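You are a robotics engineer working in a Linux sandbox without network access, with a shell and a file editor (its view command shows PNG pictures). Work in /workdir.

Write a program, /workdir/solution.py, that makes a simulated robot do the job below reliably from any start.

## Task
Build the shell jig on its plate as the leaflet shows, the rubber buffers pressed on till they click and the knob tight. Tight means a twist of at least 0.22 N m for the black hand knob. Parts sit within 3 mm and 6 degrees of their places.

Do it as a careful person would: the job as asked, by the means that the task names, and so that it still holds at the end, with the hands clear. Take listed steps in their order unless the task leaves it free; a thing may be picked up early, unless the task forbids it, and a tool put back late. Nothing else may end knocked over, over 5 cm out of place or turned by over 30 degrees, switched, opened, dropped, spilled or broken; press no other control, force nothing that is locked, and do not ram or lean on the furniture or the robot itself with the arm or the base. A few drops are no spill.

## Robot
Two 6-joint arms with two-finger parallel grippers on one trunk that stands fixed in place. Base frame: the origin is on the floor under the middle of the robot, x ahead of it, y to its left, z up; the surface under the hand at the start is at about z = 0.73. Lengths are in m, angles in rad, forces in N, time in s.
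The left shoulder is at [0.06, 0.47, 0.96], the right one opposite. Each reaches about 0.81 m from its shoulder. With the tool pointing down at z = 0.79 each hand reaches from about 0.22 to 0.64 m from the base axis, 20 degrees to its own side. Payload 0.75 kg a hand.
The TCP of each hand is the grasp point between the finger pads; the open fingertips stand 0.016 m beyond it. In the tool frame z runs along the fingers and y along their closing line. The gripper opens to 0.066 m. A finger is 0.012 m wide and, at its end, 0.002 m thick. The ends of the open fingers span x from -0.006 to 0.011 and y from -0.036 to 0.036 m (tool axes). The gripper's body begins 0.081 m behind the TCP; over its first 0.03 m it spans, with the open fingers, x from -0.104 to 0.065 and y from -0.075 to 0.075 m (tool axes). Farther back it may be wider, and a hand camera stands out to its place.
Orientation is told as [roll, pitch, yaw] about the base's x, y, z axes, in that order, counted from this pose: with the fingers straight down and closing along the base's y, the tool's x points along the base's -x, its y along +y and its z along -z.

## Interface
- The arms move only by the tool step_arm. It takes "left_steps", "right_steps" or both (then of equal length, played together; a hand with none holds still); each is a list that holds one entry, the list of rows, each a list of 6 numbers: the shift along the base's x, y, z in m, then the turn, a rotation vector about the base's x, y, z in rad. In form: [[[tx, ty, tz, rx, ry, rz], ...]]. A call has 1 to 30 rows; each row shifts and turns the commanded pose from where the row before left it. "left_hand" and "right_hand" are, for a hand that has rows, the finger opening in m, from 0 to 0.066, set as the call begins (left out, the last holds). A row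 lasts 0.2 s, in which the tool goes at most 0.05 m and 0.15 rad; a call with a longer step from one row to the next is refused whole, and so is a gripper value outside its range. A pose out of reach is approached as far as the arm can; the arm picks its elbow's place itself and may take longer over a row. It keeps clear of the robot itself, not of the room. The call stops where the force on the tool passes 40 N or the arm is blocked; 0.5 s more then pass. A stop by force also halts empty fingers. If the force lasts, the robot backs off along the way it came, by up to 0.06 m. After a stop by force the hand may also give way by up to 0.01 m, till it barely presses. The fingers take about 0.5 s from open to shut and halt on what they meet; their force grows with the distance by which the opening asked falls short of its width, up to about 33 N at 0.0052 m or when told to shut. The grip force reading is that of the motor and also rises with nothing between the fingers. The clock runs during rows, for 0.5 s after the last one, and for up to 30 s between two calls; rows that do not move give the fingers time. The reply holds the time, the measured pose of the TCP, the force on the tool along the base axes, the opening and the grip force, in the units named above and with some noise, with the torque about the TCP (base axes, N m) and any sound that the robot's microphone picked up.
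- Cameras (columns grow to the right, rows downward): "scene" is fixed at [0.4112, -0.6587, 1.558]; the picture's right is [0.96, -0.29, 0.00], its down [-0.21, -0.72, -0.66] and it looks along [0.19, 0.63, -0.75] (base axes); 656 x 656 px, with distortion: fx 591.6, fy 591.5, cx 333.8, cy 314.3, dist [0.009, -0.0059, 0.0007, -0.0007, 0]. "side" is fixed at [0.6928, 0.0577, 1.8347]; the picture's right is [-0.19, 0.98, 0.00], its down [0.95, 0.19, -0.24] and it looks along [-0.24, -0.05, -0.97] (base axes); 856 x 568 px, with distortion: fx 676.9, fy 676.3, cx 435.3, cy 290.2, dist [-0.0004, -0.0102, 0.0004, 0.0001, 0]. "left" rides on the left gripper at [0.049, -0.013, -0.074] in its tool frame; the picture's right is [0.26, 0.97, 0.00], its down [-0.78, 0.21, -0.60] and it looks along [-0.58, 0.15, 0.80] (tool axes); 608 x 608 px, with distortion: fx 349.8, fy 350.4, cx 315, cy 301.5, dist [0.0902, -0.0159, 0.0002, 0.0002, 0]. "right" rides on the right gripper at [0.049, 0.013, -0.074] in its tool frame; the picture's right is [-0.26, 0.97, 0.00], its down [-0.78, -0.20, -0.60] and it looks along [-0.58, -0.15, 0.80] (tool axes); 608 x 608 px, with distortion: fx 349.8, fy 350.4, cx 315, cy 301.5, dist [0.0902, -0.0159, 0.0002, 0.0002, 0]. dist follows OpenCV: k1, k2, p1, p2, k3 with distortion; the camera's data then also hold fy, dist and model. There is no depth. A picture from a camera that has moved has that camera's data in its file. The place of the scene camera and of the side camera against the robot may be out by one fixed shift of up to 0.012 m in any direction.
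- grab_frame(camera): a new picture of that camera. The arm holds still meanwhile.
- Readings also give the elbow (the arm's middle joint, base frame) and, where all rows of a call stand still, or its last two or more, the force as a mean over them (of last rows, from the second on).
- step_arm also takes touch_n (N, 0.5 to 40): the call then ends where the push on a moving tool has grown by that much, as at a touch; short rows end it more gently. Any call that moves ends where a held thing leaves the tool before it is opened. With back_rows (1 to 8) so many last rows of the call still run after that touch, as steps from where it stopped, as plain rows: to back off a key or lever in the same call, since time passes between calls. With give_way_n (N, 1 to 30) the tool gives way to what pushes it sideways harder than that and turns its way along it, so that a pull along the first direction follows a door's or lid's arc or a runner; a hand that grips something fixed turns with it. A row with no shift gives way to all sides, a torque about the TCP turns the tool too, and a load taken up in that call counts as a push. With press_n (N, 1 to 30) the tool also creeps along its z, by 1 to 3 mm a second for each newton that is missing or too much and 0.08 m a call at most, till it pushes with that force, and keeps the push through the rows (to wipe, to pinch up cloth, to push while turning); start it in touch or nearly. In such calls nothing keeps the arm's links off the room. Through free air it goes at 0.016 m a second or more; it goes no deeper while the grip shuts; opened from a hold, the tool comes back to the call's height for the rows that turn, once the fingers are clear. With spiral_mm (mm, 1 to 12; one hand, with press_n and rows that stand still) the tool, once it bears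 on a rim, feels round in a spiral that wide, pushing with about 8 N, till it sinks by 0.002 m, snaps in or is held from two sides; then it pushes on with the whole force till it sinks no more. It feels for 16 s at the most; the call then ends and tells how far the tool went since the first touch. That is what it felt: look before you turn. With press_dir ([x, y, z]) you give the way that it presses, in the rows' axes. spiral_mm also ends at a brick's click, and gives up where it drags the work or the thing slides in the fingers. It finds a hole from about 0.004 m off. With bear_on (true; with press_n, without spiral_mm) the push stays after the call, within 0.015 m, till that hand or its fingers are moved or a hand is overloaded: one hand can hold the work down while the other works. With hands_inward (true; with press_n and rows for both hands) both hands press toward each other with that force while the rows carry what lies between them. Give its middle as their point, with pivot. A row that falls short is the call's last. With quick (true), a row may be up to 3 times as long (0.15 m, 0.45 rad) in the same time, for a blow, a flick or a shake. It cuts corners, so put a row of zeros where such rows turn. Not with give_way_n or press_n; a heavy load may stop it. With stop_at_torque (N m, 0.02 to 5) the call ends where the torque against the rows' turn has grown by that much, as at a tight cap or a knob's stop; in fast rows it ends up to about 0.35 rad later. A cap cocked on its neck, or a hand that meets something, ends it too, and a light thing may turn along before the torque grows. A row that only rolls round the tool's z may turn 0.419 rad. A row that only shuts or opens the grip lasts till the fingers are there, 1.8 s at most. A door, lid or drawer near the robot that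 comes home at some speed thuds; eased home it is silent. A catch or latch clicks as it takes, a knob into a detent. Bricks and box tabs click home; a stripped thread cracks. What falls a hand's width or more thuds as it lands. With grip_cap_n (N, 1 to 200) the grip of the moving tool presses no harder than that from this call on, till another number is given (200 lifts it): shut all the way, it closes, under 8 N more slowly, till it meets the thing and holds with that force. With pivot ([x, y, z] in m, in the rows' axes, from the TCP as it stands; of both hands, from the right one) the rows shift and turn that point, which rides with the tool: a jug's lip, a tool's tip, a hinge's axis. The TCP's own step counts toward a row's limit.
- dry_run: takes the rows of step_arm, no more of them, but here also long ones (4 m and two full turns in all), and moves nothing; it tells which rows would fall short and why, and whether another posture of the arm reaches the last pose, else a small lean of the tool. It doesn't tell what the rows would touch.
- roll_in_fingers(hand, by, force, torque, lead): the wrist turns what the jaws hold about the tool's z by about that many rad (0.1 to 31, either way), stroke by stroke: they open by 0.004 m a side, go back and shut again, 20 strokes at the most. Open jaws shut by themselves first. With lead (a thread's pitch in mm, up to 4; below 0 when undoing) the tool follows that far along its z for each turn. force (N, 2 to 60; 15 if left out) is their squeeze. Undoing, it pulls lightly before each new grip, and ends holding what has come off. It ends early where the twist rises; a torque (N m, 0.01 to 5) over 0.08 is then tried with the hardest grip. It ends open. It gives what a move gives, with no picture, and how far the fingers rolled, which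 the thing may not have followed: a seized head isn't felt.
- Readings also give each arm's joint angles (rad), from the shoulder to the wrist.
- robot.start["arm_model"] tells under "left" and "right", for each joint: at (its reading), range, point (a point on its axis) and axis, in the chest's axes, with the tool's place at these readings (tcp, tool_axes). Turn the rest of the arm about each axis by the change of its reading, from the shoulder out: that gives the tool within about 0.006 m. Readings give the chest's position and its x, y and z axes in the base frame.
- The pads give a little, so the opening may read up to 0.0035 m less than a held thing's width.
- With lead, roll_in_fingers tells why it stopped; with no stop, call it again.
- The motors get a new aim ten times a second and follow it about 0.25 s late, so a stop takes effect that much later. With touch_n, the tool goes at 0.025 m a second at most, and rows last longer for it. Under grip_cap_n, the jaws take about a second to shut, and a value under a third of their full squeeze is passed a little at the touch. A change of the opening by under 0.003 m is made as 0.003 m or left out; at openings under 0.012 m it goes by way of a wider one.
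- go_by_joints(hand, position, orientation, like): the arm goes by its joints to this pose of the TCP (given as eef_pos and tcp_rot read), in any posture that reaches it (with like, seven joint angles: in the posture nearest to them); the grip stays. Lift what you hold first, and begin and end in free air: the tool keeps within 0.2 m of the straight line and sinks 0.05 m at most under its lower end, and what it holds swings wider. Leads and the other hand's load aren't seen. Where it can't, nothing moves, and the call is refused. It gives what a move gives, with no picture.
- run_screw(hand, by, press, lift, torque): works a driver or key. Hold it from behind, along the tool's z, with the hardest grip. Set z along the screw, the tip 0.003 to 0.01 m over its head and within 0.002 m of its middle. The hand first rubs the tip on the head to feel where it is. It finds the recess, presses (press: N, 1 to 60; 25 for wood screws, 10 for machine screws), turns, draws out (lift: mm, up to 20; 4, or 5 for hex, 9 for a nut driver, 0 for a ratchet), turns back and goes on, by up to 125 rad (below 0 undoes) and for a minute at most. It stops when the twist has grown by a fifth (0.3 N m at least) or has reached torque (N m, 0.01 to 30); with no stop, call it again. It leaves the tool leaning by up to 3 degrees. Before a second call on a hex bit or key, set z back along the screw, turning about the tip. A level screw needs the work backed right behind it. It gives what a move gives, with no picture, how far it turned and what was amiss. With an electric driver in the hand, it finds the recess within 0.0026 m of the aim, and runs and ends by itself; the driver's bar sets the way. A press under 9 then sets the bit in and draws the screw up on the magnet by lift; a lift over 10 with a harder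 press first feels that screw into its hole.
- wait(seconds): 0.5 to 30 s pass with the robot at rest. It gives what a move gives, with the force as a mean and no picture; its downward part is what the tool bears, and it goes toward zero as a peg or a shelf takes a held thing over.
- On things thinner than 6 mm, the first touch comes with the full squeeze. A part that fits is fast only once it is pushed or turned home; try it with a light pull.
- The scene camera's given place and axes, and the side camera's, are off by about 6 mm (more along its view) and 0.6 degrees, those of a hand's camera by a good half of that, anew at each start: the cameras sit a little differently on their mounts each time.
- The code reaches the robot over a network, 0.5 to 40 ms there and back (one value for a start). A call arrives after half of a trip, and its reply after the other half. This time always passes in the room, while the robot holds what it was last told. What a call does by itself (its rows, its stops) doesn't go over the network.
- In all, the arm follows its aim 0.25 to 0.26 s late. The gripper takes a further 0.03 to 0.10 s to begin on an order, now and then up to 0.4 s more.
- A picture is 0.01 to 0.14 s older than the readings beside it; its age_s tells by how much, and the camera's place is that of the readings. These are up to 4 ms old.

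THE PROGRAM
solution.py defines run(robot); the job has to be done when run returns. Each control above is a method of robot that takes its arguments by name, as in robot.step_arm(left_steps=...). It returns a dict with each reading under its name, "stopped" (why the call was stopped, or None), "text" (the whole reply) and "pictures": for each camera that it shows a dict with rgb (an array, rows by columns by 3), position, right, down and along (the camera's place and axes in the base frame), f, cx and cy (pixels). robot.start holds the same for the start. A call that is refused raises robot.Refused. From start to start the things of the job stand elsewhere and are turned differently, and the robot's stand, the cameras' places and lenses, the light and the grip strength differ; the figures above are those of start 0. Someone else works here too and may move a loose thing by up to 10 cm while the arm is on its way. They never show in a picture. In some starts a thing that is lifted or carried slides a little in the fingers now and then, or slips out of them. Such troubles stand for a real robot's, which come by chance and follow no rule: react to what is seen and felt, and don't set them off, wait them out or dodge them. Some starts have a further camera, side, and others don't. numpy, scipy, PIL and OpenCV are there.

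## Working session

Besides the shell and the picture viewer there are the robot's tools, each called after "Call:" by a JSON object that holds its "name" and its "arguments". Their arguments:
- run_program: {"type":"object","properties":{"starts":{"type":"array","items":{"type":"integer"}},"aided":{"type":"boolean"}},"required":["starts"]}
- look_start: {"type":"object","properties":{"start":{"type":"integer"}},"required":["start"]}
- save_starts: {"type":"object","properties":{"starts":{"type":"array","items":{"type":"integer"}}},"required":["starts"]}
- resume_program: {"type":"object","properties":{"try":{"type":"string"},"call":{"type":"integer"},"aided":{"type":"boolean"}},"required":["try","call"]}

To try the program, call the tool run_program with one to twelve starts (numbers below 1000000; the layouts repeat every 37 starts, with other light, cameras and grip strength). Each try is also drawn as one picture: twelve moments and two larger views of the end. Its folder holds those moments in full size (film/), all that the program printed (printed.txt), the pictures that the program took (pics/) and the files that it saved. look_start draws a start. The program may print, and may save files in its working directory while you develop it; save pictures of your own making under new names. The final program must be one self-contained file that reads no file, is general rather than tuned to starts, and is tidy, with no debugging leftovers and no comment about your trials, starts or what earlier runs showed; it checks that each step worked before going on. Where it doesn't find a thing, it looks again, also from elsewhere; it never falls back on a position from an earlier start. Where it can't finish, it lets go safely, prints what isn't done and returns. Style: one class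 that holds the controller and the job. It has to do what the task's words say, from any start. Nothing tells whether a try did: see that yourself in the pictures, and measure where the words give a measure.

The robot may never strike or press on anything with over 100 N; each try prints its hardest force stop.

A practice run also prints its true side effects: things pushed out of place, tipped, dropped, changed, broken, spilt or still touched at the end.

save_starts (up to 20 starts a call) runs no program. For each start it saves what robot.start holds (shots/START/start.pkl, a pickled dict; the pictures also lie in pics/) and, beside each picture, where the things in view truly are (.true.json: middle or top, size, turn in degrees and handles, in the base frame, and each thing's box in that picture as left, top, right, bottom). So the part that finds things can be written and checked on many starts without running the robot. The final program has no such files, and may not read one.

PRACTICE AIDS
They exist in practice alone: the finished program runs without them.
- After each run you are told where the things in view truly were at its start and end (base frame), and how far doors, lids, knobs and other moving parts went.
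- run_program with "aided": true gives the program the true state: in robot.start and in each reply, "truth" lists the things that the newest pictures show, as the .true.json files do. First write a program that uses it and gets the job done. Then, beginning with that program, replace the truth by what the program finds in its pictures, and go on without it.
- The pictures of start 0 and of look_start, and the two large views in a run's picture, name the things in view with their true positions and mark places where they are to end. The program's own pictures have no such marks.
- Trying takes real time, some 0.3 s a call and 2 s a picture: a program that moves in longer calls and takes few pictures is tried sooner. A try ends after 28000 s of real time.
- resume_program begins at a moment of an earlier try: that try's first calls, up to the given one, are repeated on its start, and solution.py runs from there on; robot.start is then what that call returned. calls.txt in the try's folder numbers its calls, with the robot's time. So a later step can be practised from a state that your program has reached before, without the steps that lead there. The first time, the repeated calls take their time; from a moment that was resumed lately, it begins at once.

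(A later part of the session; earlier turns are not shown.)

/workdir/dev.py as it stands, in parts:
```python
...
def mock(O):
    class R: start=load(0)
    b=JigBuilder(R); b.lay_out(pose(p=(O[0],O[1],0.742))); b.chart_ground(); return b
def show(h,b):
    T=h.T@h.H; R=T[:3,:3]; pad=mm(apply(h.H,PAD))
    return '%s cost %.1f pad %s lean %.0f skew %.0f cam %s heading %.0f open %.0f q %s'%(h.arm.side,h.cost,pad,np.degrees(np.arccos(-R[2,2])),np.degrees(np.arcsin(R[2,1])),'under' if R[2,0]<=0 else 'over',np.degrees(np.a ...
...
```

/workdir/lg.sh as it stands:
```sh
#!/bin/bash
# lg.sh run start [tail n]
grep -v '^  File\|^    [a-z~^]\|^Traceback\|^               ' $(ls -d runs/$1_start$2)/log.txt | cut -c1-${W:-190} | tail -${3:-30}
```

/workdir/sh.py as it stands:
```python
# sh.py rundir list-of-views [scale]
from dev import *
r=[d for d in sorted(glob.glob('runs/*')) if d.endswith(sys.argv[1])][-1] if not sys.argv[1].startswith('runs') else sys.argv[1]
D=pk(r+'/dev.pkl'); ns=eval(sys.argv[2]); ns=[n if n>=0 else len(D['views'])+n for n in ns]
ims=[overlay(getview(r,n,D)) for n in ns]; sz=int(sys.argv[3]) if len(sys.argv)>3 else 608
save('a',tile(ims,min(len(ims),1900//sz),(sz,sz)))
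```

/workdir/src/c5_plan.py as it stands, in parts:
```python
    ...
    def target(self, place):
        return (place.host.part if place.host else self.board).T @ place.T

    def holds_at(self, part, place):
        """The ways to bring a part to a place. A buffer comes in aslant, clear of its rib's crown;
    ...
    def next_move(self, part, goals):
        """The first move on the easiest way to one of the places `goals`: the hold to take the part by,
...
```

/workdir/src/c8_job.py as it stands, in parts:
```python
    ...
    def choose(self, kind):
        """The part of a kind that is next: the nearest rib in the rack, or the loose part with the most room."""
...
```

```bash
cd /workdir && cat > t.py <<'E'
from dev import *
for O in ((0.52,0.03),(0.52,0.13),(0.42,0.03),(0.47,0.13)):
    b=mock(O); print(O)
    for pl in b.places[:5]:
        t=time.time(); part=b.choose(pl.kind)
        take,place,hold=b.next_move(part,[(pl,b.holds_at(part,pl))])
        print('  ',pl.kind,'%.0fs'%(time.time()-t),show(take,b),'\n                 ',show(hold,b))
        part.T=b.target(pl); part.placed=True; pl.part=part
E
python3 t.py
```

```text
(0.52, 0.03)
   long rib 5s left cost 5.1 pad [-18.   0.  92.] lean 30 skew 0 cam under heading -0 open 24 q [-0.28  0.23  2.11  0.45  0.32 -0.68] 
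                  left cost 4.3 pad [-18.   0.  92.] lean 30 skew 0 cam under heading -90 open 24 q [-0.58  0.98  0.73 -0.47  1.16  1.12]
   long rib 5s left cost 2.3 pad [-18.   0.  84.] lean 20 skew 0 cam under heading -0 open 24 q [-0.14  0.28  2.01  0.1   0.51 -0.22] 
                  left cost 2.7 pad [-18.   0.  84.] lean 20 skew 0 cam under heading -90 open 24 q [-0.68  0.87  0.92 -0.3   1.14  0.99]
   tall rib 8s left cost 5.4 pad [42.  0. 52.] lean 50 skew 0 cam over heading 180 open 24 q [-0.64  0.45  2.28  2.17  0.58  0.44] 
                  left cost 4.4 pad [42.  0. 52.] lean 50 skew 0 cam over heading 180 open 24 q [-1.05  0.84  1.35  1.14  0.82  1.32]
   low rib 4s left cost 5.0 pad [42.  0. 36.] lean 50 skew 0 cam over heading 180 open 24 q [-0.74  0.55  2.17  2.02  0.61  0.51] 
                  left cost 6.1 pad [42.  0. 36.] lean 50 skew 0 cam over heading 180 open 24 q [-1.1   1.06  0.95  1.    0.94  1.49]
   low rib 4s left cost 5.3 pad [42.  0. 36.] lean 20 skew -0 cam under heading 0 open 24 q [-0.39  0.42  2.04  0.36  0.38 -0.7 ] 
                  left cost 4.1 pad [42.  0. 36.] lean 20 skew -0 cam under heading 0 open 24 q [-0.83  0.76  1.31  0.34  0.86 -1.02]
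(0.52, 0.13)
   long rib 5s left cost 2.7 pad [-18.   0.  92.] lean 15 skew 0 cam under heading -0 open 24 q [ 0.01  0.28  1.94 -0.01  0.66  0.02] 
                  left cost 2.9 pad [-18.   0.  92.] lean 15 skew 0 cam under heading -90 open 24 q [-0.51  0.83  0.96 -0.24  1.23  1.13]
   long rib 5s left cost 1.6 pad [-18.   0.  84.] lean 5 skew 0 cam under heading -0 open 24 q [ 0.11  0.39  1.77 -0.01  0.89  0.12] 
                  left cost 2.2 pad [-18.   0.  84.] lean 5 skew 0 cam under heading -90 open 24 q [-0.61  0.74  1.13 -0.08  1.22  0.98]
   tall rib 7s left cost 2.0 pad [ -6.   0. 108.] lean 15 skew -0 cam under heading 0 open 24 q [-0.2   0.36  1.79  0.08  0.73 -0.25] 
                  left cost 4.7 pad [ -6.   0. 108.] lean 15 skew -0 cam under heading 0 open 24 q [-0.69  0.73  1.09  0.18  1.13 -0.75]
   low rib 4s left cost 5.4 pad [42.  0. 36.] lean 20 skew -0 cam under heading 0 open 24 q [-0.35  0.41  2.06  0.34  0.36 -0.65] 
                  left cost 4.3 pad [42.  0. 36.] lean 20 skew -0 cam under heading 0 open 24 q [-0.86  0.82  1.19  0.33  0.92 -1.03]
   low rib 4s left cost 3.2 pad [  0.   0. 100.] lean 5 skew 0 cam under heading -0 open 24 q [-0.09  0.43  1.68  0.01  0.94 -0.09] 
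                  left cost 4.9 pad [  0.   0. 100.] lean 5 skew 0 cam under heading -0 open 24 q [-0.56  0.69  1.17  0.05  1.21 -0.58]
(0.42, 0.03)
   long rib 7s left cost 2.6 pad [-18.   0.  92.] lean 20 skew 0 cam over heading 0 open 24 q [-0.21  0.5   1.61 -0.07  1.38 -0.18] 
                  left cost 2.8 pad [-18.   0.  92.] lean 20 skew 0 cam over heading 90 open 24 q [-0.73  0.69  1.24 -0.31  0.99 -2.16]
   long rib 7s left cost 2.2 pad [-18.   0.  84.] lean 5 skew 0 cam under heading -0 open 24 q [-0.16  0.13  2.18  0.02  0.74 -0.18] 
                  left cost 2.0 pad [-18.   0.  84.] lean 5 skew 0 cam under heading -90 open 24 q [-0.88  0.72  1.17 -0.06  1.18  0.71]
   tall rib 10s left cost 3.7 pad [42.  0. 52.] lean 30 skew 0 cam over heading -0 open 24 q [-0.35  0.85  1.19 -0.17  1.59 -0.31] 
                  left cost 4.1 pad [42.  0. 52.] lean 30 skew 0 cam over heading 180 open 24 q [-1.13  0.69  1.46  0.64  0.86  1.62]
   low rib 5s left cost 4.2 pad [42.  0. 36.] lean 30 skew 0 cam over heading -0 open 24 q [-0.42  0.94  1.08 -0.21  1.61 -0.38] 
                  left cost 4.7 pad [42.  0. 36.] lean 30 skew 0 cam over heading 180 open 24 q [-1.17  0.9   1.11  0.58  1.    1.68]
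   low rib 5s left cost 3.7 pad [42.  0. 36.] lean 30 skew 0 cam over heading -0 open 24 q [-0.27  0.84  1.28 -0.13  1.53 -0.23] 
                  left cost 4.1 pad [42.  0. 36.] lean 30 skew 0 cam over heading 180 open 24 q [-1.06  0.57  1.75  0.75  0.69  1.52]
(0.47, 0.13)
   long rib 6s left cost 2.7 pad [-18.   0.  92.] lean 5 skew 0 cam under heading -0 open 24 q [ 0.01  0.24  1.99 -0.    0.83  0.01] 
                  left cost 2.4 pad [-18.   0.  92.] lean 5 skew 0 cam under heading -90 open 24 q [-0.61  0.73  1.13 -0.08  1.23  0.98]
   long rib 6s left cost 1.8 pad [-18.   0.  84.] lean 0 skew 0 cam under heading -0 open 24 q [0.12 0.31 1.91 0.   0.93 0.12] 
                  left cost 1.9 pad [-18.   0.  84.] lean 0 skew 0 cam under heading -90 open 24 q [-0.7   0.64  1.32  0.    1.18  0.87]
   tall rib 8s left cost 1.6 pad [  0.   0. 108.] lean 5 skew 0 cam under heading -0 open 24 q [-0.21  0.3   1.87  0.02  0.89 -0.22] 
                  left cost 3.4 pad [  0.   0. 108.] lean 5 skew 0 cam under heading -0 open 24 q [-0.71  0.67  1.18  0.06  1.22 -0.73]
   low rib 5s left cost 4.1 pad [42.  0. 36.] lean 25 skew 0 cam over heading -0 open 24 q [-0.23  0.92  1.08 -0.1   1.57 -0.21] 
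                  left cost 4.3 pad [42.  0. 36.] lean 25 skew 0 cam over heading 180 open 24 q [-0.97  0.7   1.46  0.51  0.79  1.84]
   low rib 4s left cost 3.4 pad [  0.   0. 100.] lean 5 skew 0 cam under heading -0 open 24 q [-0.1   0.29  1.91  0.01  0.85 -0.11] 
                  left cost 4.3 pad [  0.   0. 100.] lean 5 skew 0 cam under heading -0 open 24 q [-0.61  0.55  1.43  0.06  1.1  -0.64]
```

Call:
{"name": "run_program", "arguments": {"starts": [187,199,209,212,216,190,202,195], "aided": true}}

```text
start 187: the program ran to its end; ended at 1640 s after 711 calls; force stops 0; side effects: none; picture: runs/030_start187/film.png
truly, at the start (base frame, m): long rib middle [0.51, 0.468, 0.812], turned 0.0 degrees; long rib middle [0.51, 0.425, 0.812], turned 0.0 degrees; low cross rib middle [0.51, 0.382, 0.8], turned 0.0 degrees; tall cross rib middle [0.51, 0.339, 0.809], turned 0.0 degrees; low cross rib middle [0.51, 0.296, 0.8], turned 0.0 degrees; stop post middle [0.642, -0.335, 0.75], turned -169.0 degrees; heel pin middle [0.398, -0.13, 0.761], turned 144.0 degrees; brass sleeve middle [0.382, -0.003, 0.751], turned -132.0 degrees; clamp strap middle [0.375, -0.288, 0.748], turned 98.0 degrees; rubber buffer middle [0.452, -0.168, 0.75], turned -112.0 degrees; rubber buffer middle [0.654, 0.081, 0.75], turned -112.0 degrees; rubber buffer middle [0.524, -0.211, 0.75], turned 12.0 degrees; rubber buffer middle [0.347, -0.057, 0.75], turned 13.0 degrees; rubber buffer middle [0.383, -0.096, 0.75], turned -91.0 degrees; rubber buffer middle [0.582, -0.228, 0.75], turned 45.0 degrees; black hand knob middle [0.531, -0.299, 0.754], turned 18.0 degrees
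truly, at the end (base frame, m): long rib middle [0.496, 0.079, 0.817], turned -90.0 degrees; long rib middle [0.544, 0.079, 0.817], turned -90.0 degrees; low cross rib middle [0.52, 0.141, 0.815], turned -180.0 degrees; tall cross rib middle [0.519, 0.079, 0.824], turned 0.0 degrees; low cross rib middle [0.52, 0.018, 0.815], turned 0.0 degrees; stop post middle [0.52, 0.227, 0.767], turned -88.0 degrees; heel pin middle [0.519, -0.107, 0.766], turned 151.0 degrees; brass sleeve middle [0.519, -0.079, 0.766], turned -143.0 degrees; clamp strap middle [0.519, -0.083, 0.781], turned -90.0 degrees; rubber buffer middle [0.575, 0.079, 0.861], turned -31.0 degrees; rubber buffer middle [0.576, 0.018, 0.838], turned 92.0 degrees; rubber buffer middle [0.576, 0.141, 0.838], turned 146.0 degrees; rubber buffer middle [0.463, 0.079, 0.861], turned 56.0 degrees; rubber buffer middle [0.464, 0.141, 0.838], turned -46.0 degrees; rubber buffer middle [0.464, 0.018, 0.838], turned 54.0 degrees; black hand knob middle [0.519, -0.079, 0.799], turned 44.0 degrees
Trouble: no clear way for the left arm
The jig is built and its knob is tight.
real 2652 s, of it robot 2281 s, calls 711, pictures 96, sim 1640 s MB 371

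start 199: the program ran to its end; ended at 1660 s after 727 calls; force stops 0; side effects: none; picture: runs/030_start199/film.png
truly, at the start (base frame, m): long rib middle [0.51, 0.468, 0.812], turned 0.0 degrees; long rib middle [0.51, 0.425, 0.812], turned 0.0 degrees; low cross rib middle [0.51, 0.382, 0.8], turned 0.0 degrees; tall cross rib middle [0.51, 0.339, 0.809], turned 0.0 degrees; low cross rib middle [0.51, 0.296, 0.8], turned 0.0 degrees; stop post middle [0.61, -0.14, 0.757], turned -109.0 degrees; heel pin middle [0.369, -0.135, 0.761], turned -108.0 degrees; brass sleeve middle [0.445, -0.323, 0.751], turned 117.0 degrees; clamp strap middle [0.383, -0.275, 0.748], turned -103.0 degrees; rubber buffer middle [0.536, -0.179, 0.75], turned 57.0 degrees; rubber buffer middle [0.437, -0.273, 0.75], turned -89.0 degrees; rubber buffer middle [0.584, -0.264, 0.75], turned -99.0 degrees; rubber buffer middle [0.387, 0.019, 0.75], turned 119.0 degrees; rubber buffer middle [0.374, -0.203, 0.75], turned 82.0 degrees; rubber buffer middle [0.431, -0.207, 0.75], turned -109.0 degrees; black hand knob middle [0.498, -0.295, 0.754], turned -145.0 degrees
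truly, at the end (base frame, m): long rib middle [0.495, 0.079, 0.817], turned -90.0 degrees; long rib middle [0.543, 0.079, 0.817], turned -90.0 degrees; low cross rib middle [0.519, 0.141, 0.815], turned 0.0 degrees; tall cross rib middle [0.519, 0.079, 0.824], turned 0.0 degrees; low cross rib middle [0.519, 0.017, 0.815], turned 0.0 degrees; stop post middle [0.52, 0.227, 0.767], turned -114.0 degrees; heel pin middle [0.518, -0.107, 0.766], turned -101.0 degrees; brass sleeve middle [0.518, -0.079, 0.766], turned -97.0 degrees; clamp strap middle [0.518, -0.082, 0.781], turned -90.0 degrees; rubber buffer middle [0.575, 0.141, 0.838], turned 146.0 degrees; rubber buffer middle [0.463, 0.141, 0.838], turned -11.0 degrees; rubber buffer middle [0.575, 0.079, 0.861], turned -11.0 degrees; rubber buffer middle [0.575, 0.017, 0.838], turned 55.0 degrees; rubber buffer middle [0.463, 0.017, 0.838], turned -173.0 degrees; rubber buffer middle [0.463, 0.079, 0.861], turned -48.0 degrees; black hand knob middle [0.518, -0.079, 0.799], turned -136.0 degrees
The jig is built and its knob is tight.
real 2681 s, of it robot 2304 s, calls 727, pictures 98, sim 1660 s MB 358

start 209: the program ran to its end; ended at 1296 s after 449 calls; force stops 0; side effects: none; picture: runs/030_start209/film.png
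truly, at the start (base frame, m): long rib middle [0.41, 0.418, 0.812], turned 0.0 degrees; long rib middle [0.41, 0.375, 0.812], turned 0.0 degrees; low cross rib middle [0.41, 0.332, 0.8], turned 0.0 degrees; tall cross rib middle [0.41, 0.289, 0.809], turned 0.0 degrees; low cross rib middle [0.41, 0.246, 0.8], turned 0.0 degrees; stop post middle [0.463, -0.388, 0.75], turned -86.0 degrees; heel pin middle [0.388, -0.272, 0.761], turned -47.0 degrees; brass sleeve middle [0.545, -0.148, 0.751], turned 144.0 degrees; clamp strap middle [0.257, -0.3, 0.748], turned -108.0 degrees; rubber buffer middle [0.571, 0.005, 0.738], turned -87.0 degrees; rubber buffer middle [0.32, -0.208, 0.75], turned 9.0 degrees; rubber buffer middle [0.325, -0.361, 0.75], turned 78.0 degrees; rubber buffer middle [0.287, -0.365, 0.75], turned -124.0 degrees; rubber buffer middle [0.5, -0.366, 0.75], turned -65.0 degrees; rubber buffer middle [0.486, -0.288, 0.75], turned -25.0 degrees; black hand knob middle [0.427, -0.329, 0.754], turned -86.0 degrees
truly, at the end (base frame, m): long rib middle [0.396, 0.03, 0.817], turned -90.0 degrees; long rib middle [0.444, 0.03, 0.817], turned 90.0 degrees; low cross rib middle [0.42, 0.092, 0.815], turned 180.0 degrees; tall cross rib middle [0.42, 0.03, 0.825], turned -180.0 degrees; low cross rib middle [0.42, -0.032, 0.815], turned 179.0 degrees; stop post middle [0.463, -0.388, 0.75], turned -86.0 degrees; heel pin middle [0.388, -0.272, 0.761], turned -48.0 degrees; brass sleeve middle [0.545, -0.148, 0.751], turned 144.0 degrees; clamp strap middle [0.257, -0.3, 0.748], turned -108.0 degrees; rubber buffer middle [0.57, 0.006, 0.738], turned -81.0 degrees; rubber buffer middle [0.364, 0.029, 0.861], turned 98.0 degrees; rubber buffer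 middle [0.364, -0.032, 0.838], turned -166.0 degrees; rubber buffer middle [0.476, 0.092, 0.838], turned -45.0 degrees; rubber buffer middle [0.476, 0.03, 0.861], turned 11.0 degrees; rubber buffer middle [0.476, -0.033, 0.838], turned -10.0 degrees; black hand knob middle [0.427, -0.329, 0.754], turned -86.0 degrees
Trouble: there is no way to get at the buffer
Trouble: the buffer is not to be seen in the hand
Trouble: no clear way for the left arm
Trouble: no clear way for the left arm
Trouble: no clear way for the left arm
Trouble: no clear way for the left arm
Trouble: there is no way to get at the buffer
Trouble: the buffer is no longer where it was
Trouble: there is no way to get at the buffer
Trouble: there is no way to get at the buffer
Trouble: there is no way to get at the buffer
Trouble: there is no way to get at the buffer
Trouble: there is no way to get at the buffer
Gave up: there is no way to get at the buffer
Not done: buffer, post, sleeve, pin, strap, knob
real 2042 s, of it robot 1525 s, calls 449, pictures 78, sim 1296 s MB 364

start 212: the program ran to its end; ended at 370 s after 146 calls; force stops 0; side effects: none; picture: runs/030_start212/film.png
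truly, at the start (base frame, m): long rib middle [0.51, 0.518, 0.812], turned 0.0 degrees; long rib middle [0.51, 0.475, 0.812], turned 0.0 degrees; low cross rib middle [0.51, 0.432, 0.8], turned 0.0 degrees; tall cross rib middle [0.51, 0.389, 0.809], turned 0.0 degrees; low cross rib middle [0.51, 0.346, 0.8], turned 0.0 degrees; stop post middle [0.344, -0.226, 0.762], turned -23.0 degrees; heel pin middle [0.633, -0.282, 0.749], turned -134.0 degrees; brass sleeve middle [0.65, -0.077, 0.751], turned -102.0 degrees; clamp strap middle [0.456, -0.123, 0.748], turned -55.0 degrees; rubber buffer middle [0.588, -0.303, 0.738], turned -67.0 degrees; rubber buffer middle [0.343, -0.059, 0.75], turned -42.0 degrees; rubber buffer middle [0.387, -0.027, 0.75], turned 117.0 degrees; rubber buffer middle [0.584, -0.137, 0.75], turned 12.0 degrees; rubber buffer middle [0.546, -0.134, 0.75], turned -6.0 degrees; rubber buffer middle [0.367, -0.274, 0.75], turned -25.0 degrees; black hand knob middle [0.362, 0.044, 0.754], turned -47.0 degrees
truly, at the end (base frame, m): long rib middle [0.496, 0.13, 0.817], turned -90.0 degrees; long rib middle [0.544, 0.13, 0.817], turned -90.0 degrees; low cross rib middle [0.51, 0.432, 0.8], turned 0.0 degrees; tall cross rib middle [0.519, 0.13, 0.824], turned 0.0 degrees; low cross rib middle [0.514, 0.346, 0.8], turned -1.0 degrees; stop post middle [0.344, -0.226, 0.762], turned -23.0 degrees; heel pin middle [0.633, -0.282, 0.749], turned -134.0 degrees; brass sleeve middle [0.65, -0.077, 0.751], turned -102.0 degrees; clamp strap middle [0.456, -0.123, 0.748], turned -55.0 degrees; rubber buffer middle [0.588, -0.303, 0.738], turned -67.0 degrees; rubber buffer middle [0.343, -0.059, 0.75], turned -42.0 degrees; rubber buffer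 middle [0.387, -0.027, 0.75], turned 117.0 degrees; rubber buffer middle [0.584, -0.137, 0.75], turned 12.0 degrees; rubber buffer middle [0.546, -0.134, 0.75], turned -6.0 degrees; rubber buffer middle [0.367, -0.274, 0.75], turned -26.0 degrees; black hand knob middle [0.362, 0.044, 0.754], turned -47.0 degrees
Trouble: the low rib is not to be seen in the hand
Trouble: no clear way for the left arm
Trouble: no clear way for the left arm
Trouble: no clear way for the left arm
Trouble: no clear way for the left arm
Gave up: no clear way for the left arm
Not done: low rib, low rib, buffer, buffer, buffer, buffer, buffer, buffer, post, sleeve, pin, strap, knob
real 642 s, of it robot 508 s, calls 146, pictures 33, sim 370 s MB 343

start 216: the program ran to its end; ended at 1835 s after 780 calls; force stops 0; side effects: none; picture: runs/030_start216/film.png
truly, at the start (base frame, m): long rib middle [0.51, 0.468, 0.812], turned 0.0 degrees; long rib middle [0.51, 0.425, 0.812], turned 0.0 degrees; low cross rib middle [0.51, 0.382, 0.8], turned 0.0 degrees; tall cross rib middle [0.51, 0.339, 0.809], turned 0.0 degrees; low cross rib middle [0.51, 0.296, 0.8], turned 0.0 degrees; stop post middle [0.456, -0.232, 0.762], turned 100.0 degrees; heel pin middle [0.543, -0.337, 0.749], turned -5.0 degrees; brass sleeve middle [0.353, 0.024, 0.751], turned 8.0 degrees; clamp strap middle [0.368, -0.126, 0.748], turned -81.0 degrees; rubber buffer middle [0.57, -0.212, 0.75], turned 56.0 degrees; rubber buffer middle [0.431, -0.337, 0.738], turned -179.0 degrees; rubber buffer middle [0.542, -0.165, 0.75], turned 119.0 degrees; rubber buffer middle [0.45, -0.299, 0.75], turned -117.0 degrees; rubber buffer middle [0.586, -0.273, 0.75], turned -38.0 degrees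; rubber buffer middle [0.356, -0.352, 0.738], turned -96.0 degrees; black hand knob middle [0.394, -0.243, 0.754], turned -30.0 degrees
truly, at the end (base frame, m): long rib middle [0.497, 0.081, 0.817], turned -90.0 degrees; long rib middle [0.545, 0.08, 0.817], turned -90.0 degrees; low cross rib middle [0.521, 0.143, 0.815], turned 0.0 degrees; tall cross rib middle [0.521, 0.08, 0.824], turned -1.0 degrees; low cross rib middle [0.52, 0.018, 0.815], turned 0.0 degrees; stop post middle [0.521, 0.228, 0.767], turned -124.0 degrees; heel pin middle [0.52, -0.106, 0.766], turned -36.0 degrees; brass sleeve middle [0.521, -0.077, 0.766], turned -12.0 degrees; clamp strap middle [0.52, -0.081, 0.781], turned -90.0 degrees; rubber buffer middle [0.577, 0.142, 0.838], turned -164.0 degrees; rubber buffer middle [0.464, 0.018, 0.838], turned 106.0 degrees; rubber buffer middle [0.577, 0.079, 0.861], turned 166.0 degrees; rubber buffer middle [0.465, 0.081, 0.861], turned 143.0 degrees; rubber buffer middle [0.576, 0.018, 0.838], turned -12.0 degrees; rubber buffer middle [0.465, 0.143, 0.838], turned -47.0 degrees; black hand knob middle [0.52, -0.078, 0.799], turned -67.0 degrees
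Trouble: no clear way for the left arm
The jig is built and its knob is tight.
real 2915 s, of it robot 2438 s, calls 780, pictures 111, sim 1834 s MB 368

start 190: the program ran to its end; ended at 1527 s after 645 calls; force stops 1, the hardest at 41 N; side effects: none; picture: runs/030_start190/film.png
truly, at the start (base frame, m): long rib middle [0.46, 0.418, 0.812], turned 0.0 degrees; long rib middle [0.46, 0.375, 0.812], turned 0.0 degrees; low cross rib middle [0.46, 0.332, 0.8], turned 0.0 degrees; tall cross rib middle [0.46, 0.289, 0.809], turned 0.0 degrees; low cross rib middle [0.46, 0.246, 0.8], turned 0.0 degrees; stop post middle [0.596, -0.112, 0.762], turned 95.0 degrees; heel pin middle [0.497, -0.305, 0.761], turned 165.0 degrees; brass sleeve middle [0.321, -0.137, 0.751], turned -10.0 degrees; clamp strap middle [0.317, -0.292, 0.748], turned 95.0 degrees; rubber buffer middle [0.407, -0.243, 0.75], turned 136.0 degrees; rubber buffer middle [0.582, -0.2, 0.75], turned -130.0 degrees; rubber buffer middle [0.369, -0.373, 0.75], turned 175.0 degrees; rubber buffer middle [0.492, -0.258, 0.75], turned 6.0 degrees; rubber buffer middle [0.332, -0.186, 0.75], turned -103.0 degrees; rubber buffer middle [0.494, -0.371, 0.75], turned 124.0 degrees; black hand knob middle [0.458, -0.215, 0.754], turned 87.0 degrees
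truly, at the end (base frame, m): long rib middle [0.446, 0.031, 0.817], turned -90.0 degrees; long rib middle [0.494, 0.031, 0.817], turned 90.0 degrees; low cross rib middle [0.471, 0.093, 0.815], turned 180.0 degrees; tall cross rib middle [0.471, 0.031, 0.824], turned 180.0 degrees; low cross rib middle [0.471, -0.031, 0.815], turned 0.0 degrees; stop post middle [0.47, 0.179, 0.767], turned 128.0 degrees; heel pin middle [0.47, -0.155, 0.766], turned -155.0 degrees; clamp strap middle [0.47, -0.131, 0.781], turned -90.0 degrees; rubber buffer middle [0.415, -0.031, 0.838], turned 115.0 degrees; rubber buffer middle [0.527, -0.031, 0.838], turned 150.0 degrees; rubber buffer middle [0.527, 0.031, 0.861], turned -54.0 degrees; rubber buffer middle [0.415, 0.031, 0.861], turned -83.0 degrees; rubber buffer middle [0.415, 0.094, 0.838], turned 107.0 degrees; rubber buffer middle [0.527, 0.093, 0.838], turned -124.0 degrees; black hand knob middle [0.47, -0.127, 0.799], turned 150.0 degrees
Trouble: the right arm was stopped: stopped in row 6 (right hand): the force on the tool passed its limit at 41 N (the readings are from after the stop); the commanded pose is now the measured one
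The jig is built and its knob is tight.
real 2535 s, of it robot 2167 s, calls 645, pictures 97, sim 1527 s MB 368

start 202: the program ran to its end; ended at 1627 s after 703 calls; force stops 0; side effects: none; picture: runs/030_start202/film.png
truly, at the start (base frame, m): long rib middle [0.46, 0.518, 0.812], turned 0.0 degrees; long rib middle [0.46, 0.475, 0.812], turned 0.0 degrees; low cross rib middle [0.46, 0.432, 0.8], turned 0.0 degrees; tall cross rib middle [0.46, 0.389, 0.809], turned 0.0 degrees; low cross rib middle [0.46, 0.346, 0.8], turned 0.0 degrees; stop post middle [0.312, 0.035, 0.762], turned 133.0 degrees; heel pin middle [0.525, -0.159, 0.761], turned -37.0 degrees; brass sleeve middle [0.323, 0.083, 0.751], turned 131.0 degrees; clamp strap middle [0.401, -0.262, 0.748], turned 53.0 degrees; rubber buffer middle [0.302, -0.24, 0.75], turned -159.0 degrees; rubber buffer middle [0.454, -0.191, 0.75], turned -36.0 degrees; rubber buffer middle [0.298, -0.164, 0.75], turned 167.0 degrees; rubber buffer middle [0.559, -0.294, 0.74], turned 2.0 degrees; rubber buffer middle [0.488, -0.236, 0.75], turned 78.0 degrees; rubber buffer middle [0.297, -0.094, 0.75], turned -9.0 degrees; black hand knob middle [0.311, -0.035, 0.754], turned -132.0 degrees
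truly, at the end (base frame, m): long rib middle [0.446, 0.13, 0.817], turned -90.0 degrees; long rib middle [0.494, 0.13, 0.817], turned -90.0 degrees; low cross rib middle [0.47, 0.192, 0.815], turned -180.0 degrees; tall cross rib middle [0.47, 0.13, 0.824], turned 0.0 degrees; low cross rib middle [0.47, 0.068, 0.815], turned -179.0 degrees; stop post middle [0.47, 0.278, 0.767], turned 132.0 degrees; heel pin middle [0.469, -0.056, 0.766], turned -18.0 degrees; brass sleeve middle [0.47, -0.028, 0.766], turned 115.0 degrees; clamp strap middle [0.469, -0.032, 0.781], turned -90.0 degrees; rubber buffer middle [0.526, 0.13, 0.861], turned 153.0 degrees; rubber buffer middle [0.414, 0.192, 0.838], turned 30.0 degrees; rubber buffer middle [0.526, 0.193, 0.838], turned 2.0 degrees; rubber buffer middle [0.526, 0.069, 0.838], turned 97.0 degrees; rubber buffer middle [0.414, 0.129, 0.861], turned -2.0 degrees; rubber buffer middle [0.414, 0.067, 0.838], turned 38.0 degrees; black hand knob middle [0.47, -0.028, 0.799], turned -124.0 degrees
The jig is built and its knob is tight.
real 2649 s, of it robot 2293 s, calls 703, pictures 92, sim 1627 s MB 375

start 195: the program ran to its end; ended at 1866 s after 749 calls; force stops 0; side effects: none; picture: runs/030_start195/film.png
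truly, at the start (base frame, m): long rib middle [0.41, 0.468, 0.812], turned 0.0 degrees; long rib middle [0.41, 0.425, 0.812], turned 0.0 degrees; low cross rib middle [0.41, 0.382, 0.8], turned 0.0 degrees; tall cross rib middle [0.41, 0.339, 0.809], turned 0.0 degrees; low cross rib middle [0.41, 0.296, 0.8], turned 0.0 degrees; stop post middle [0.37, -0.368, 0.74], turned -160.0 degrees; heel pin middle [0.497, -0.29, 0.761], turned -166.0 degrees; brass sleeve middle [0.295, 0.007, 0.751], turned 88.0 degrees; clamp strap middle [0.258, -0.121, 0.748], turned 62.0 degrees; rubber buffer middle [0.416, -0.338, 0.738], turned 140.0 degrees; rubber buffer middle [0.307, -0.348, 0.74], turned 178.0 degrees; rubber buffer middle [0.37, -0.254, 0.75], turned 116.0 degrees; rubber buffer middle [0.283, -0.269, 0.75], turned -4.0 degrees; rubber buffer middle [0.269, -0.218, 0.75], turned 105.0 degrees; rubber buffer middle [0.327, -0.163, 0.75], turned 49.0 degrees; black hand knob middle [0.319, -0.221, 0.754], turned 87.0 degrees
truly, at the end (base frame, m): long rib middle [0.396, 0.08, 0.817], turned -90.0 degrees; long rib middle [0.444, 0.08, 0.817], turned -90.0 degrees; low cross rib middle [0.421, 0.142, 0.815], turned -180.0 degrees; tall cross rib middle [0.42, 0.08, 0.824], turned 0.0 degrees; low cross rib middle [0.42, 0.018, 0.815], turned 180.0 degrees; stop post middle [0.42, 0.228, 0.767], turned 14.0 degrees; heel pin middle [0.42, -0.106, 0.766], turned -124.0 degrees; brass sleeve middle [0.42, -0.078, 0.766], turned 92.0 degrees; clamp strap middle [0.42, -0.082, 0.781], turned -90.0 degrees; rubber buffer middle [0.364, 0.018, 0.838], turned -107.0 degrees; rubber buffer middle [0.476, 0.018, 0.838], turned 163.0 degrees; rubber buffer middle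 [0.476, 0.079, 0.861], turned 169.0 degrees; rubber buffer middle [0.364, 0.08, 0.861], turned 163.0 degrees; rubber buffer middle [0.365, 0.142, 0.838], turned -120.0 degrees; rubber buffer middle [0.477, 0.142, 0.838], turned 105.0 degrees; black hand knob middle [0.42, -0.078, 0.799], turned 164.0 degrees
Trouble: the buffer is no longer where it was
Trouble: the right arm was stopped: stopped in row 14 (right hand): the held thing left the tool; the commanded pose is now the measured one
The jig is built and its knob is tight.
real 2975 s, of it robot 2420 s, calls 749, pictures 126, sim 1866 s MB 366
```

```bash
cd /workdir; W=230 ./lg.sh 030 212 60
```

```text
[85 390s] look left im 25 score 0.73 corr [-0.2 -0.2 -0.3 -0.2 -0.0 0.0]
[85 391s]   follow True [1.0 -0.5 1.6 0.2 -0.1 0.4] long rib [-23.8 -0.2 75.4] tilt 0 TRUE [-24.0 0.0 75.0] tilt 0
[85 391s]   sits True [0.3 0.5 1.1]
[85 391s] CHECKPOINT p1
[85 391s] === PLACE 2 tall rib
[85 415s] PLAN 18s tall rib [-10.0 259.0 67.5] tilt 0 
     take left cost 2.0 pad [-6.0 0.0 108.0] rel 15 lean 15 skew -0 cam under open 24 q [-0.18  0.36  1.79  0.02  0.73 -0.25] 
     put  left cost 4.4 pad [-6.0 0.0 108.0] rel 15 lean 15 skew -0 cam under open 24 q [-0.67  0.73  1.1   0.13  1.12 -0.76] at [-0.0 0.0 14.7] tilt 0
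[87 433s] look left im 26 score 0.66 corr [1.9 -0.8 -0.3 -0.2 -0.3 -0.2]
[87 433s]   follow True [1.2 -0.2 -1.3 0.2 0.1 -0.0] tall rib [-9.9 259.1 67.4] tilt 0 TRUE [-10.0 259.0 67.0] tilt 0
[88 434s]   arrive 1 to [1.3 1.0 -1.0 1.3 -0.3 -0.1]
[90 437s]   arrive 2 to [-1.8 -5.2 1.2 -0.2 -0.6 0.4]
[92 443s] picked tall rib gap 0.0115
[94 453s] look left im 27 score 0.75 corr [0.5 -0.7 0.8 -0.2 0.2 0.5]
[94 454s]   held 0.63 grip [-2.8 -18.4 1.2 1.5 0.1 6.1] tall rib [1.1 -0.7 228.2] tilt 1 TRUE [1.0 -1.0 228.0] tilt 1
[97 461s]   arrive 3 to [3.5 2.1 -3.0 0.1 -0.2 1.2]
[98 463s]   lower to 125.0 True calls 0 off [-3.2 -1.9 1.9 1.1 -1.3 0.6]
[99 469s]   lower to 74.6 True calls 1 off [-6.1 -7.2 4.2 2.4 -2.8 2.0]
[100 471s] look left im 28 score 0.75 corr [-0.1 -4.7 0.2 -1.4 -0.3 -0.1]
[100 473s]   held 0.66 grip [1.4 -0.1 2.1 -0.1 0.0 0.2] tall rib [0.9 -2.7 158.5] tilt 1 TRUE [1.0 -3.0 159.0] tilt 1
[102 488s]   arrive 2 to [-1.1 -0.5 -0.3 -0.4 -0.3 -2.3]
[104 495s]   lower to 49.6 True calls 1 off [-1.7 -5.9 2.4 -0.0 -0.3 -2.9]
[106 504s]     push 2.5 moved [3.1 3.9 -1.2 -0.4 0.4 -1.6] F [-10.0, 7.7, 4.2] gap 0.0115
[107 509s]     push 5 moved [3.2 -2.0 -0.2 0.0 0.1 -0.2] F [4.0, -3.4, 13.9] gap 0.0115
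[107 509s]   lower to -1.0 False calls 3 off [2.9 -7.4 6.0 0.8 0.7 1.1]
[111 517s] look left im 29 score 0.68 corr [0.6 1.8 1.0 0.4 -0.9 0.1]
[111 518s]   follow True [3.9 -0.2 6.0 0.3 -0.1 0.2] tall rib [0.3 -0.3 82.4] tilt 0 TRUE [0.0 0.0 82.0] tilt 0
[111 518s]   sits True [0.4 0.3 3.9]
[111 518s] CHECKPOINT p2
[111 518s] === PLACE 3 low rib
[111 529s] PLAN 8s low rib [-10.0 216.0 58.6] tilt 0 
     take left cost 5.4 pad [42.0 0.0 36.0] rel 20 lean 20 skew -0 cam under open 24 q [-0.33  0.41  2.06  0.28  0.36 -0.64] 
     put  left cost 4.2 pad [42.0 0.0 36.0] rel 20 lean 20 skew -0 cam under open 24 q [-0.83  0.82  1.2   0.28  0.91 -1.04] at [0.0 -62.0 14.7] tilt 0
[113 540s] look left im 30 score 0.68 corr [0.6 0.0 0.6 0.0 0.4 -0.3]
[113 540s]   follow True [-0.3 -1.0 0.1 0.2 0.0 -0.1] low rib [-9.8 216.0 58.5] tilt 0 TRUE [-10.0 216.0 58.0] tilt 0
[114 542s]   arrive 1 to [-3.8 2.9 1.0 -0.4 0.2 -0.2]
[115 544s]   arrive 1 to [2.6 2.6 -0.7 -0.6 0.7 -0.9]
[117 550s] picked low rib gap 0.0115
[120 569s] look left im 31 score 0.00 corr [0.0 0.0 0.0 0.0 0.0 0.0]
[120 570s]   held 0.04 grip [0.0 0.0 0.0 0.0 0.0 0.0] low rib [42.2 -9.4 231.3] tilt 5 TRUE [33.0 -7.0 211.0] tilt 11
[121 577s] !!! TROUBLE the low rib is not to be seen in the hand ['fill', 'fill', 'bring', 'insert', 'put', 'hover', 'observe', 'observe']
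[123 587s] look left im 32 score 0.64 corr [0.1 -0.5 -0.8 0.1 0.5 -0.5]
[123 588s]   held 0.70 grip [-10.6 83.6 -4.8 15.3 0.2 8.6] low rib [-16.9 216.9 84.9] tilt 4 TRUE [-18.0 216.0 85.0] tilt 4
[129 609s]   arrive 6 to [-2.9 0.5 2.4 -0.7 0.3 -1.8]
[132 618s]     push 1.25 moved [2.2 9.0 2.9 -1.7 -0.1 -4.2] F [3.4, -1.7, 2.7] gap 0.0115
[132 618s]   lower to 16.5 True calls 2 off [0.4 -16.8 -10.1 4.0 0.1 0.7]
[133 623s]   lower to -1.0 True calls 1 off [-1.4 -19.4 -15.7 4.7 -0.5 0.9]
[138 630s] recovered
[138 630s] === PLACE 3 low rib
[138 631s] !!! TROUBLE no clear way for the left arm ['fill', 'fill', 'bring', 'choose', '<genexpr>', '<genexpr>', 'look_at', 'travel']
[140 632s] recovered
[140 632s] === PLACE 3 low rib
[140 633s] !!! TROUBLE no clear way for the left arm ['fill', 'fill', 'bring', 'choose', '<genexpr>', '<genexpr>', 'look_at', 'travel']
[142 635s] recovered
[142 635s] === PLACE 3 low rib
[142 636s] !!! TROUBLE no clear way for the left arm ['fill', 'fill', 'bring', 'choose', '<genexpr>', '<genexpr>', 'look_at', 'travel']
[144 638s] recovered
[144 638s] === PLACE 3 low rib
[144 639s] !!! TROUBLE no clear way for the left arm ['fill', 'fill', 'bring', 'choose', '<genexpr>', '<genexpr>', 'look_at', 'travel']
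[146 641s] recovered
```

```bash
cd /workdir && grep -n "PLACE\|TROUBLE\|examine\|PLAN" runs/030_start209/log.txt | cut -c1-220; sed -n 1,50p runs/030_start209/log.txt | grep -A14 sought
```

```text
35:[48 221s] examine True buffer [155.4 -27.2 -5.9] tilt 48 rests False TRUE [151.0 -25.0 -4.0] tilt 0
36:[48 232s] !!! TROUBLE there is no way to get at the buffer ['clear_site', 'carry', 'next_move', 'next_move']
40:[54 252s] examine True buffer [153.5 -26.5 -4.1] tilt 49 rests False TRUE [151.0 -25.0 -4.0] tilt 0
41:[54 280s] PLAN 19s buffer [153.5 -26.5 -4.1] tilt 49 
51:[63 333s] !!! TROUBLE the buffer is not to be seen in the hand ['clear_site', 'carry', 'set_down', 'put', 'hover', 'observe', 'observe']
55:[73 375s] === PLACE 0 long rib
56:[73 389s] PLAN 4s long rib [-10.0 345.0 70.3] tilt 0 
75:[94 466s] === PLACE 1 long rib
76:[94 479s] PLAN 5s long rib [-10.0 388.0 70.3] tilt 0 
95:[120 559s] === PLACE 2 tall rib
96:[120 580s] PLAN 12s tall rib [-10.0 259.0 67.5] tilt 0 
100:[120 582s] !!! TROUBLE no clear way for the left arm ['fill', 'fill', 'bring', 'carry', 'pick', 'pick', 'approach', 'travel']
102:[122 594s] === PLACE 2 tall rib
103:[122 617s] PLAN 11s tall rib [-10.0 259.0 67.5] tilt 0 
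107:[122 618s] !!! TROUBLE no clear way for the left arm ['fill', 'fill', 'bring', 'carry', 'pick', 'pick', 'approach', 'travel']
109:[124 630s] === PLACE 2 tall rib
110:[124 653s] PLAN 15s tall rib [-10.0 259.0 67.5] tilt 0 
114:[124 656s] !!! TROUBLE no clear way for the left arm ['fill', 'fill', 'bring', 'carry', 'pick', 'pick', 'approach', 'travel']
116:[126 671s] === PLACE 2 tall rib
117:[126 693s] PLAN 16s tall rib [-10.0 259.0 67.5] tilt 0 
121:[126 694s] !!! TROUBLE no clear way for the left arm ['fill', 'fill', 'bring', 'carry', 'pick', 'pick', 'approach', 'travel']
123:[128 706s] === PLACE 2 tall rib
124:[128 730s] PLAN 15s tall rib [-10.0 259.0 67.5] tilt 0 
148:[156 838s] === PLACE 3 low rib
149:[156 851s] PLAN 8s low rib [-10.0 216.0 58.6] tilt 0 
173:[192 998s] === PLACE 4 low rib
174:[192 1013s] PLAN 8s low rib [-10.0 302.0 58.6] tilt 0 
198:[217 1117s] === PLACE 5 buffer
209:[225 1154s] examine True buffer [150.3 -21.6 -3.8] tilt 0 rests True TRUE [150.0 -24.0 -4.0] tilt 0
210:[225 1162s] !!! TROUBLE there is no way to get at the buffer ['fill', 'fill', 'bring', 'carry', 'next_move', 'next_move']
212:[227 1168s] === PLACE 5 buffer
214:[230 1180s] examine True buffer [-99.7 -238.4 8.3] tilt 0 rests True TRUE [-100.0 -238.0 8.0] tilt 0
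215:[230 1195s] PLAN 3s buffer [-99.7 -238.4 8.3] tilt 0 
221:[233 1210s] !!! TROUBLE the buffer is no longer where it was ['fill', 'fill', 'bring', 'carry', 'pick', 'pick']
223:[235 1212s] === PLACE 5 buffer
225:[238 1220s] examine True buffer [65.9 -318.7 8.4] tilt 0 rests True TRUE [66.0 -318.0 8.0] tilt 0
226:[238 1233s] PLAN 4s buffer [65.9 -318.7 8.4] tilt 0 
250:[272 1344s] === PLACE 6 buffer
252:[275 1351s] examine True buffer [79.6 -396.5 8.4] tilt 0 rests True TRUE [80.0 -396.0 8.0] tilt 0
253:[275 1360s] PLAN 8s buffer [79.6 -396.5 8.4] tilt 0 
267:[291 1411s] PLAN 3s buffer [-139.1 -31.0 8.4] tilt 0 
285:[313 1490s] === PLACE 7 buffer
287:[317 1503s] examine True buffer [-133.0 -395.6 8.4] tilt 0 rests True TRUE [-133.0 -395.0 8.0] tilt 0
288:[317 1513s] PLAN 9s buffer [-133.0 -395.6 8.4] tilt 0 
302:[336 1574s] PLAN 2s buffer [-141.0 -30.3 8.6] tilt 0 
320:[361 1647s] === PLACE 8 buffer
322:[364 1655s] examine True buffer [-95.0 -391.7 8.4] tilt 0 rests True TRUE [-95.0 -391.0 8.0] tilt 0
323:[364 1665s] PLAN 3s buffer [-95.0 -391.7 8.4] tilt 0 
341:[390 1754s] === PLACE 9 buffer
343:[393 1763s] examine True buffer [-61.9 -290.1 8.4] tilt 0 rests True TRUE [-62.0 -290.0 8.0] tilt 0
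344:[393 1773s] PLAN 4s buffer [-61.9 -290.1 8.4] tilt 0 
364:[414 1839s] === PLACE 10 buffer
366:[418 1850s] examine True buffer [150.3 -21.6 -3.7] tilt 0 rests True TRUE [150.0 -24.0 -4.0] tilt 0
367:[418 1855s] !!! TROUBLE there is no way to get at the buffer ['fill', 'fill', 'bring', 'carry', 'next_move', 'next_move']
369:[420 1859s] === PLACE 10 buffer
371:[423 1872s] examine False buffer [-99.7 -238.4 8.3] tilt 0 rests True TRUE [-56.0 -62.0 96.0] tilt 0
376:[426 1888s] examine True buffer [150.4 -21.1 -3.7] tilt 0 rests True TRUE [150.0 -24.0 -4.0] tilt 0
377:[426 1892s] !!! TROUBLE there is no way to get at the buffer ['fill', 'fill', 'bring', 'carry', 'next_move', 'next_move']
379:[428 1899s] === PLACE 10 buffer
381:[434 1930s] examine True buffer [149.5 -23.4 -3.7] tilt 0 rests True TRUE [150.0 -24.0 -4.0] tilt 0
382:[434 1935s] !!! TROUBLE there is no way to get at the buffer ['fill', 'fill', 'bring', 'carry', 'next_move', 'next_move']
384:[436 1944s] === PLACE 10 buffer
386:[441 1972s] examine True buffer [150.3 -21.8 -3.7] tilt 0 rests True TRUE [150.0 -24.0 -4.0] tilt 0
387:[441 1984s] !!! TROUBLE there is no way to get at the buffer ['fill', 'fill', 'bring', 'carry', 'next_move', 'next_move']
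389:[443 1991s] === PLACE 10 buffer
391:[445 2009s] examine True buffer [150.1 -21.7 -3.8] tilt 0 rests True TRUE [150.0 -24.0 -4.0] tilt 0
392:[445 2024s] !!! TROUBLE there is no way to get at the buffer ['fill', 'fill', 'bring', 'carry', 'next_move', 'next_move']
[44 203s] sought; missing []
      buffer [-100.0 -238.3 8.5] tilt 0 0.69
      pin [-31.9 -302.5 18.9] tilt 0 0.55
      sleeve [125.0 -178.1 8.7] tilt 0 0.73
      buffer [150.9 -25.2 -3.5] tilt 0 0.59
      buffer [-132.1 -395.8 8.5] tilt 0 0.74
      buffer [-94.1 -391.7 8.5] tilt 0 0.70
      strap [-160.4 -330.6 5.7] tilt 0 0.67
      knob [6.1 -359.3 11.7] tilt 0 0.60
      post [42.4 -418.4 8.0] tilt 0 0.65
      buffer [79.6 -396.3 8.4] tilt 0 0.67
      buffer [65.9 -318.7 8.5] tilt 0 0.71
[46 211s] look left im 20 score 0.80 corr [-0.2 0.2 0.5 0.0 0.0 -0.4]
[48 220s] look left im 21 score 0.85 corr [-0.1 0.1 0.3 -0.0 -0.0 -0.1]
[48 221s] examine True buffer [155.4 -27.2 -5.9] tilt 48 rests False TRUE [151.0 -25.0 -4.0] tilt 0
```

```bash
cd /workdir && python3 sh.py 030_start212 '[30,31,32]'; cp v/a.png v/b.png; python3 sh.py 030_start209 '[21,22,23,24,25,26]'; sed -n 35,56p runs/030_start209/log.txt | cut -c1-230;  sed -n 96,130p runs/030_start209/log.txt | cut -c1-230
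```

```text
[48 221s] examine True buffer [155.4 -27.2 -5.9] tilt 48 rests False TRUE [151.0 -25.0 -4.0] tilt 0
[48 232s] !!! TROUBLE there is no way to get at the buffer ['clear_site', 'carry', 'next_move', 'next_move']
[50 239s] recovered
[52 243s] look left im 22 score 0.80 corr [-0.3 0.0 0.6 -0.1 0.0 -0.3]
[54 249s] look left im 23 score 0.85 corr [0.1 0.1 0.0 -0.0 0.0 -0.1]
[54 252s] examine True buffer [153.5 -26.5 -4.1] tilt 49 rests False TRUE [151.0 -25.0 -4.0] tilt 0
[54 280s] PLAN 19s buffer [153.5 -26.5 -4.1] tilt 49 
     take left cost 7.0 pad [0.0 0.0 13.0] rel 90 lean 42 skew -8 cam under open 32 q [-0.83  1.15  0.86  0.65  0.58 -1.27] 
     put  left cost 2.7 pad [0.0 0.0 13.0] rel 90 lean 0 skew -0 cam under open 32 q [-0.94  0.48  2.   -0.04  0.65  0.58] at [-140.0 148.5 10.0] tilt 90
[57 305s] look left im 24 score 0.85 corr [0.8 -0.2 -2.2 -0.4 0.0 0.0]
[57 305s]   follow True [28.9 171.8 -19.0 -3.3 0.7 1.5] buffer [151.1 -26.1 -3.8] tilt 59 TRUE [151.0 -25.0 -4.0] tilt 0
[58 309s]   arrive 1 to [2.1 0.5 -1.9 1.3 0.3 -0.2]
[59 310s]   arrive 1 to [3.6 1.4 0.4 -0.5 0.2 -0.5]
[61 317s] picked buffer gap 0.0172
[63 332s] look left im 25 score 0.64 corr [0.4 0.5 0.6 -0.2 0.1 -0.5]
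[63 333s]   held 0.22 grip [0.0 0.0 0.0 0.0 0.0 0.0] buffer [-143.4 142.4 25.6] tilt 90 TRUE [-143.0 143.0 26.0] tilt 31
[63 333s] !!! TROUBLE the buffer is not to be seen in the hand ['clear_site', 'carry', 'set_down', 'put', 'hover', 'observe', 'observe']
[66 350s] look left im 26 score 0.84 corr [0.0 -0.1 -0.2 0.0 -0.0 0.2]
[66 350s]   held 0.23 grip [0.0 0.0 0.0 0.0 0.0 0.0] buffer [152.8 -25.1 18.0] tilt 59 TRUE [152.0 -23.0 18.0] tilt 3
[73 375s] recovered
[73 375s] === PLACE 0 long rib
[73 389s] PLAN 4s long rib [-10.0 345.0 70.3] tilt 0 
[120 580s] PLAN 12s tall rib [-10.0 259.0 67.5] tilt 0 
     take left cost 3.7 pad [42.0 0.0 52.0] rel 30 lean 30 skew 0 cam over open 24 q [-0.33  0.84  1.21 -0.22  1.58 -0.33] 
     put  left cost 4.1 pad [42.0 0.0 52.0] rel 30 lean 30 skew 0 cam over open 24 q [-1.12  0.68  1.48  0.61  0.84  1.57] at [-0.0 -0.0 14.7] tilt 0
[120 582s] picked tall rib gap 0.0237
[120 582s] !!! TROUBLE no clear way for the left arm ['fill', 'fill', 'bring', 'carry', 'pick', 'pick', 'approach', 'travel']
[122 594s] recovered
[122 594s] === PLACE 2 tall rib
[122 617s] PLAN 11s tall rib [-10.0 259.0 67.5] tilt 0 
     take left cost 3.7 pad [-42.0 0.0 52.0] rel 30 lean 30 skew 0 cam over open 24 q [-0.33  0.84  1.21 -0.22  1.58 -0.33] 
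     put  left cost 4.1 pad [-42.0 0.0 52.0] rel 30 lean 30 skew 0 cam over open 24 q [-1.12  0.68  1.48  0.61  0.84  1.57] at [-0.0 -0.0 14.7] tilt 0
[122 618s] picked tall rib gap 0.0237
[122 618s] !!! TROUBLE no clear way for the left arm ['fill', 'fill', 'bring', 'carry', 'pick', 'pick', 'approach', 'travel']
[124 630s] recovered
[124 630s] === PLACE 2 tall rib
[124 653s] PLAN 15s tall rib [-10.0 259.0 67.5] tilt 0 
     take left cost 3.9 pad [42.0 0.0 52.0] rel 35 lean 35 skew 0 cam over open 24 q [-0.32  0.91  1.11 -0.24  1.69 -0.33] 
     put  left cost 4.0 pad [42.0 0.0 52.0] rel 35 lean 35 skew 0 cam over open 24 q [-1.15  0.68  1.52  0.74  0.83  1.44] at [-0.0 -0.0 14.7] tilt 0
[124 656s] picked tall rib gap 0.0237
[124 656s] !!! TROUBLE no clear way for the left arm ['fill', 'fill', 'bring', 'carry', 'pick', 'pick', 'approach', 'travel']
[126 671s] recovered
[126 671s] === PLACE 2 tall rib
[126 693s] PLAN 16s tall rib [-10.0 259.0 67.5] tilt 0 
     take left cost 3.9 pad [-42.0 0.0 52.0] rel 35 lean 35 skew 0 cam over open 24 q [-0.32  0.91  1.11 -0.24  1.69 -0.33] 
     put  left cost 4.0 pad [-42.0 0.0 52.0] rel 35 lean 35 skew 0 cam over open 24 q [-1.15  0.68  1.52  0.74  0.83  1.44] at [-0.0 -0.0 14.7] tilt 0
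[126 694s] picked tall rib gap 0.0237
[126 694s] !!! TROUBLE no clear way for the left arm ['fill', 'fill', 'bring', 'carry', 'pick', 'pick', 'approach', 'travel']
[128 706s] recovered
[128 706s] === PLACE 2 tall rib
[128 730s] PLAN 15s tall rib [-10.0 259.0 67.5] tilt 0 
     take left cost 3.7 pad [42.0 0.0 60.0] rel 30 lean 30 skew 0 cam over open 24 q [-0.33  0.83  1.21 -0.22  1.59 -0.33] 
     put  left cost 4.1 pad [42.0 0.0 60.0] rel 30 lean 30 skew 0 cam over open 24 q [-1.12  0.66  1.48  0.6   0.86  1.59] at [-0.0 -0.0 14.7] tilt 0
[131 750s] look left im 33 score 0.63 corr [0.3 -0.3 -0.2 0.1 0.2 0.8]
[131 751s]   follow True [0.5 0.1 -0.5 0.0 0.1 -0.3] tall rib [-10.0 259.1 67.2] tilt 0 TRUE [-10.0 259.0 67.0] tilt 0
[132 752s]   arrive 1 to [-1.2 -2.6 2.3 0.1 0.3 0.1]
[135 759s]   arrive 3 to [2.6 1.9 -1.1 0.5 -1.4 -0.7]
```

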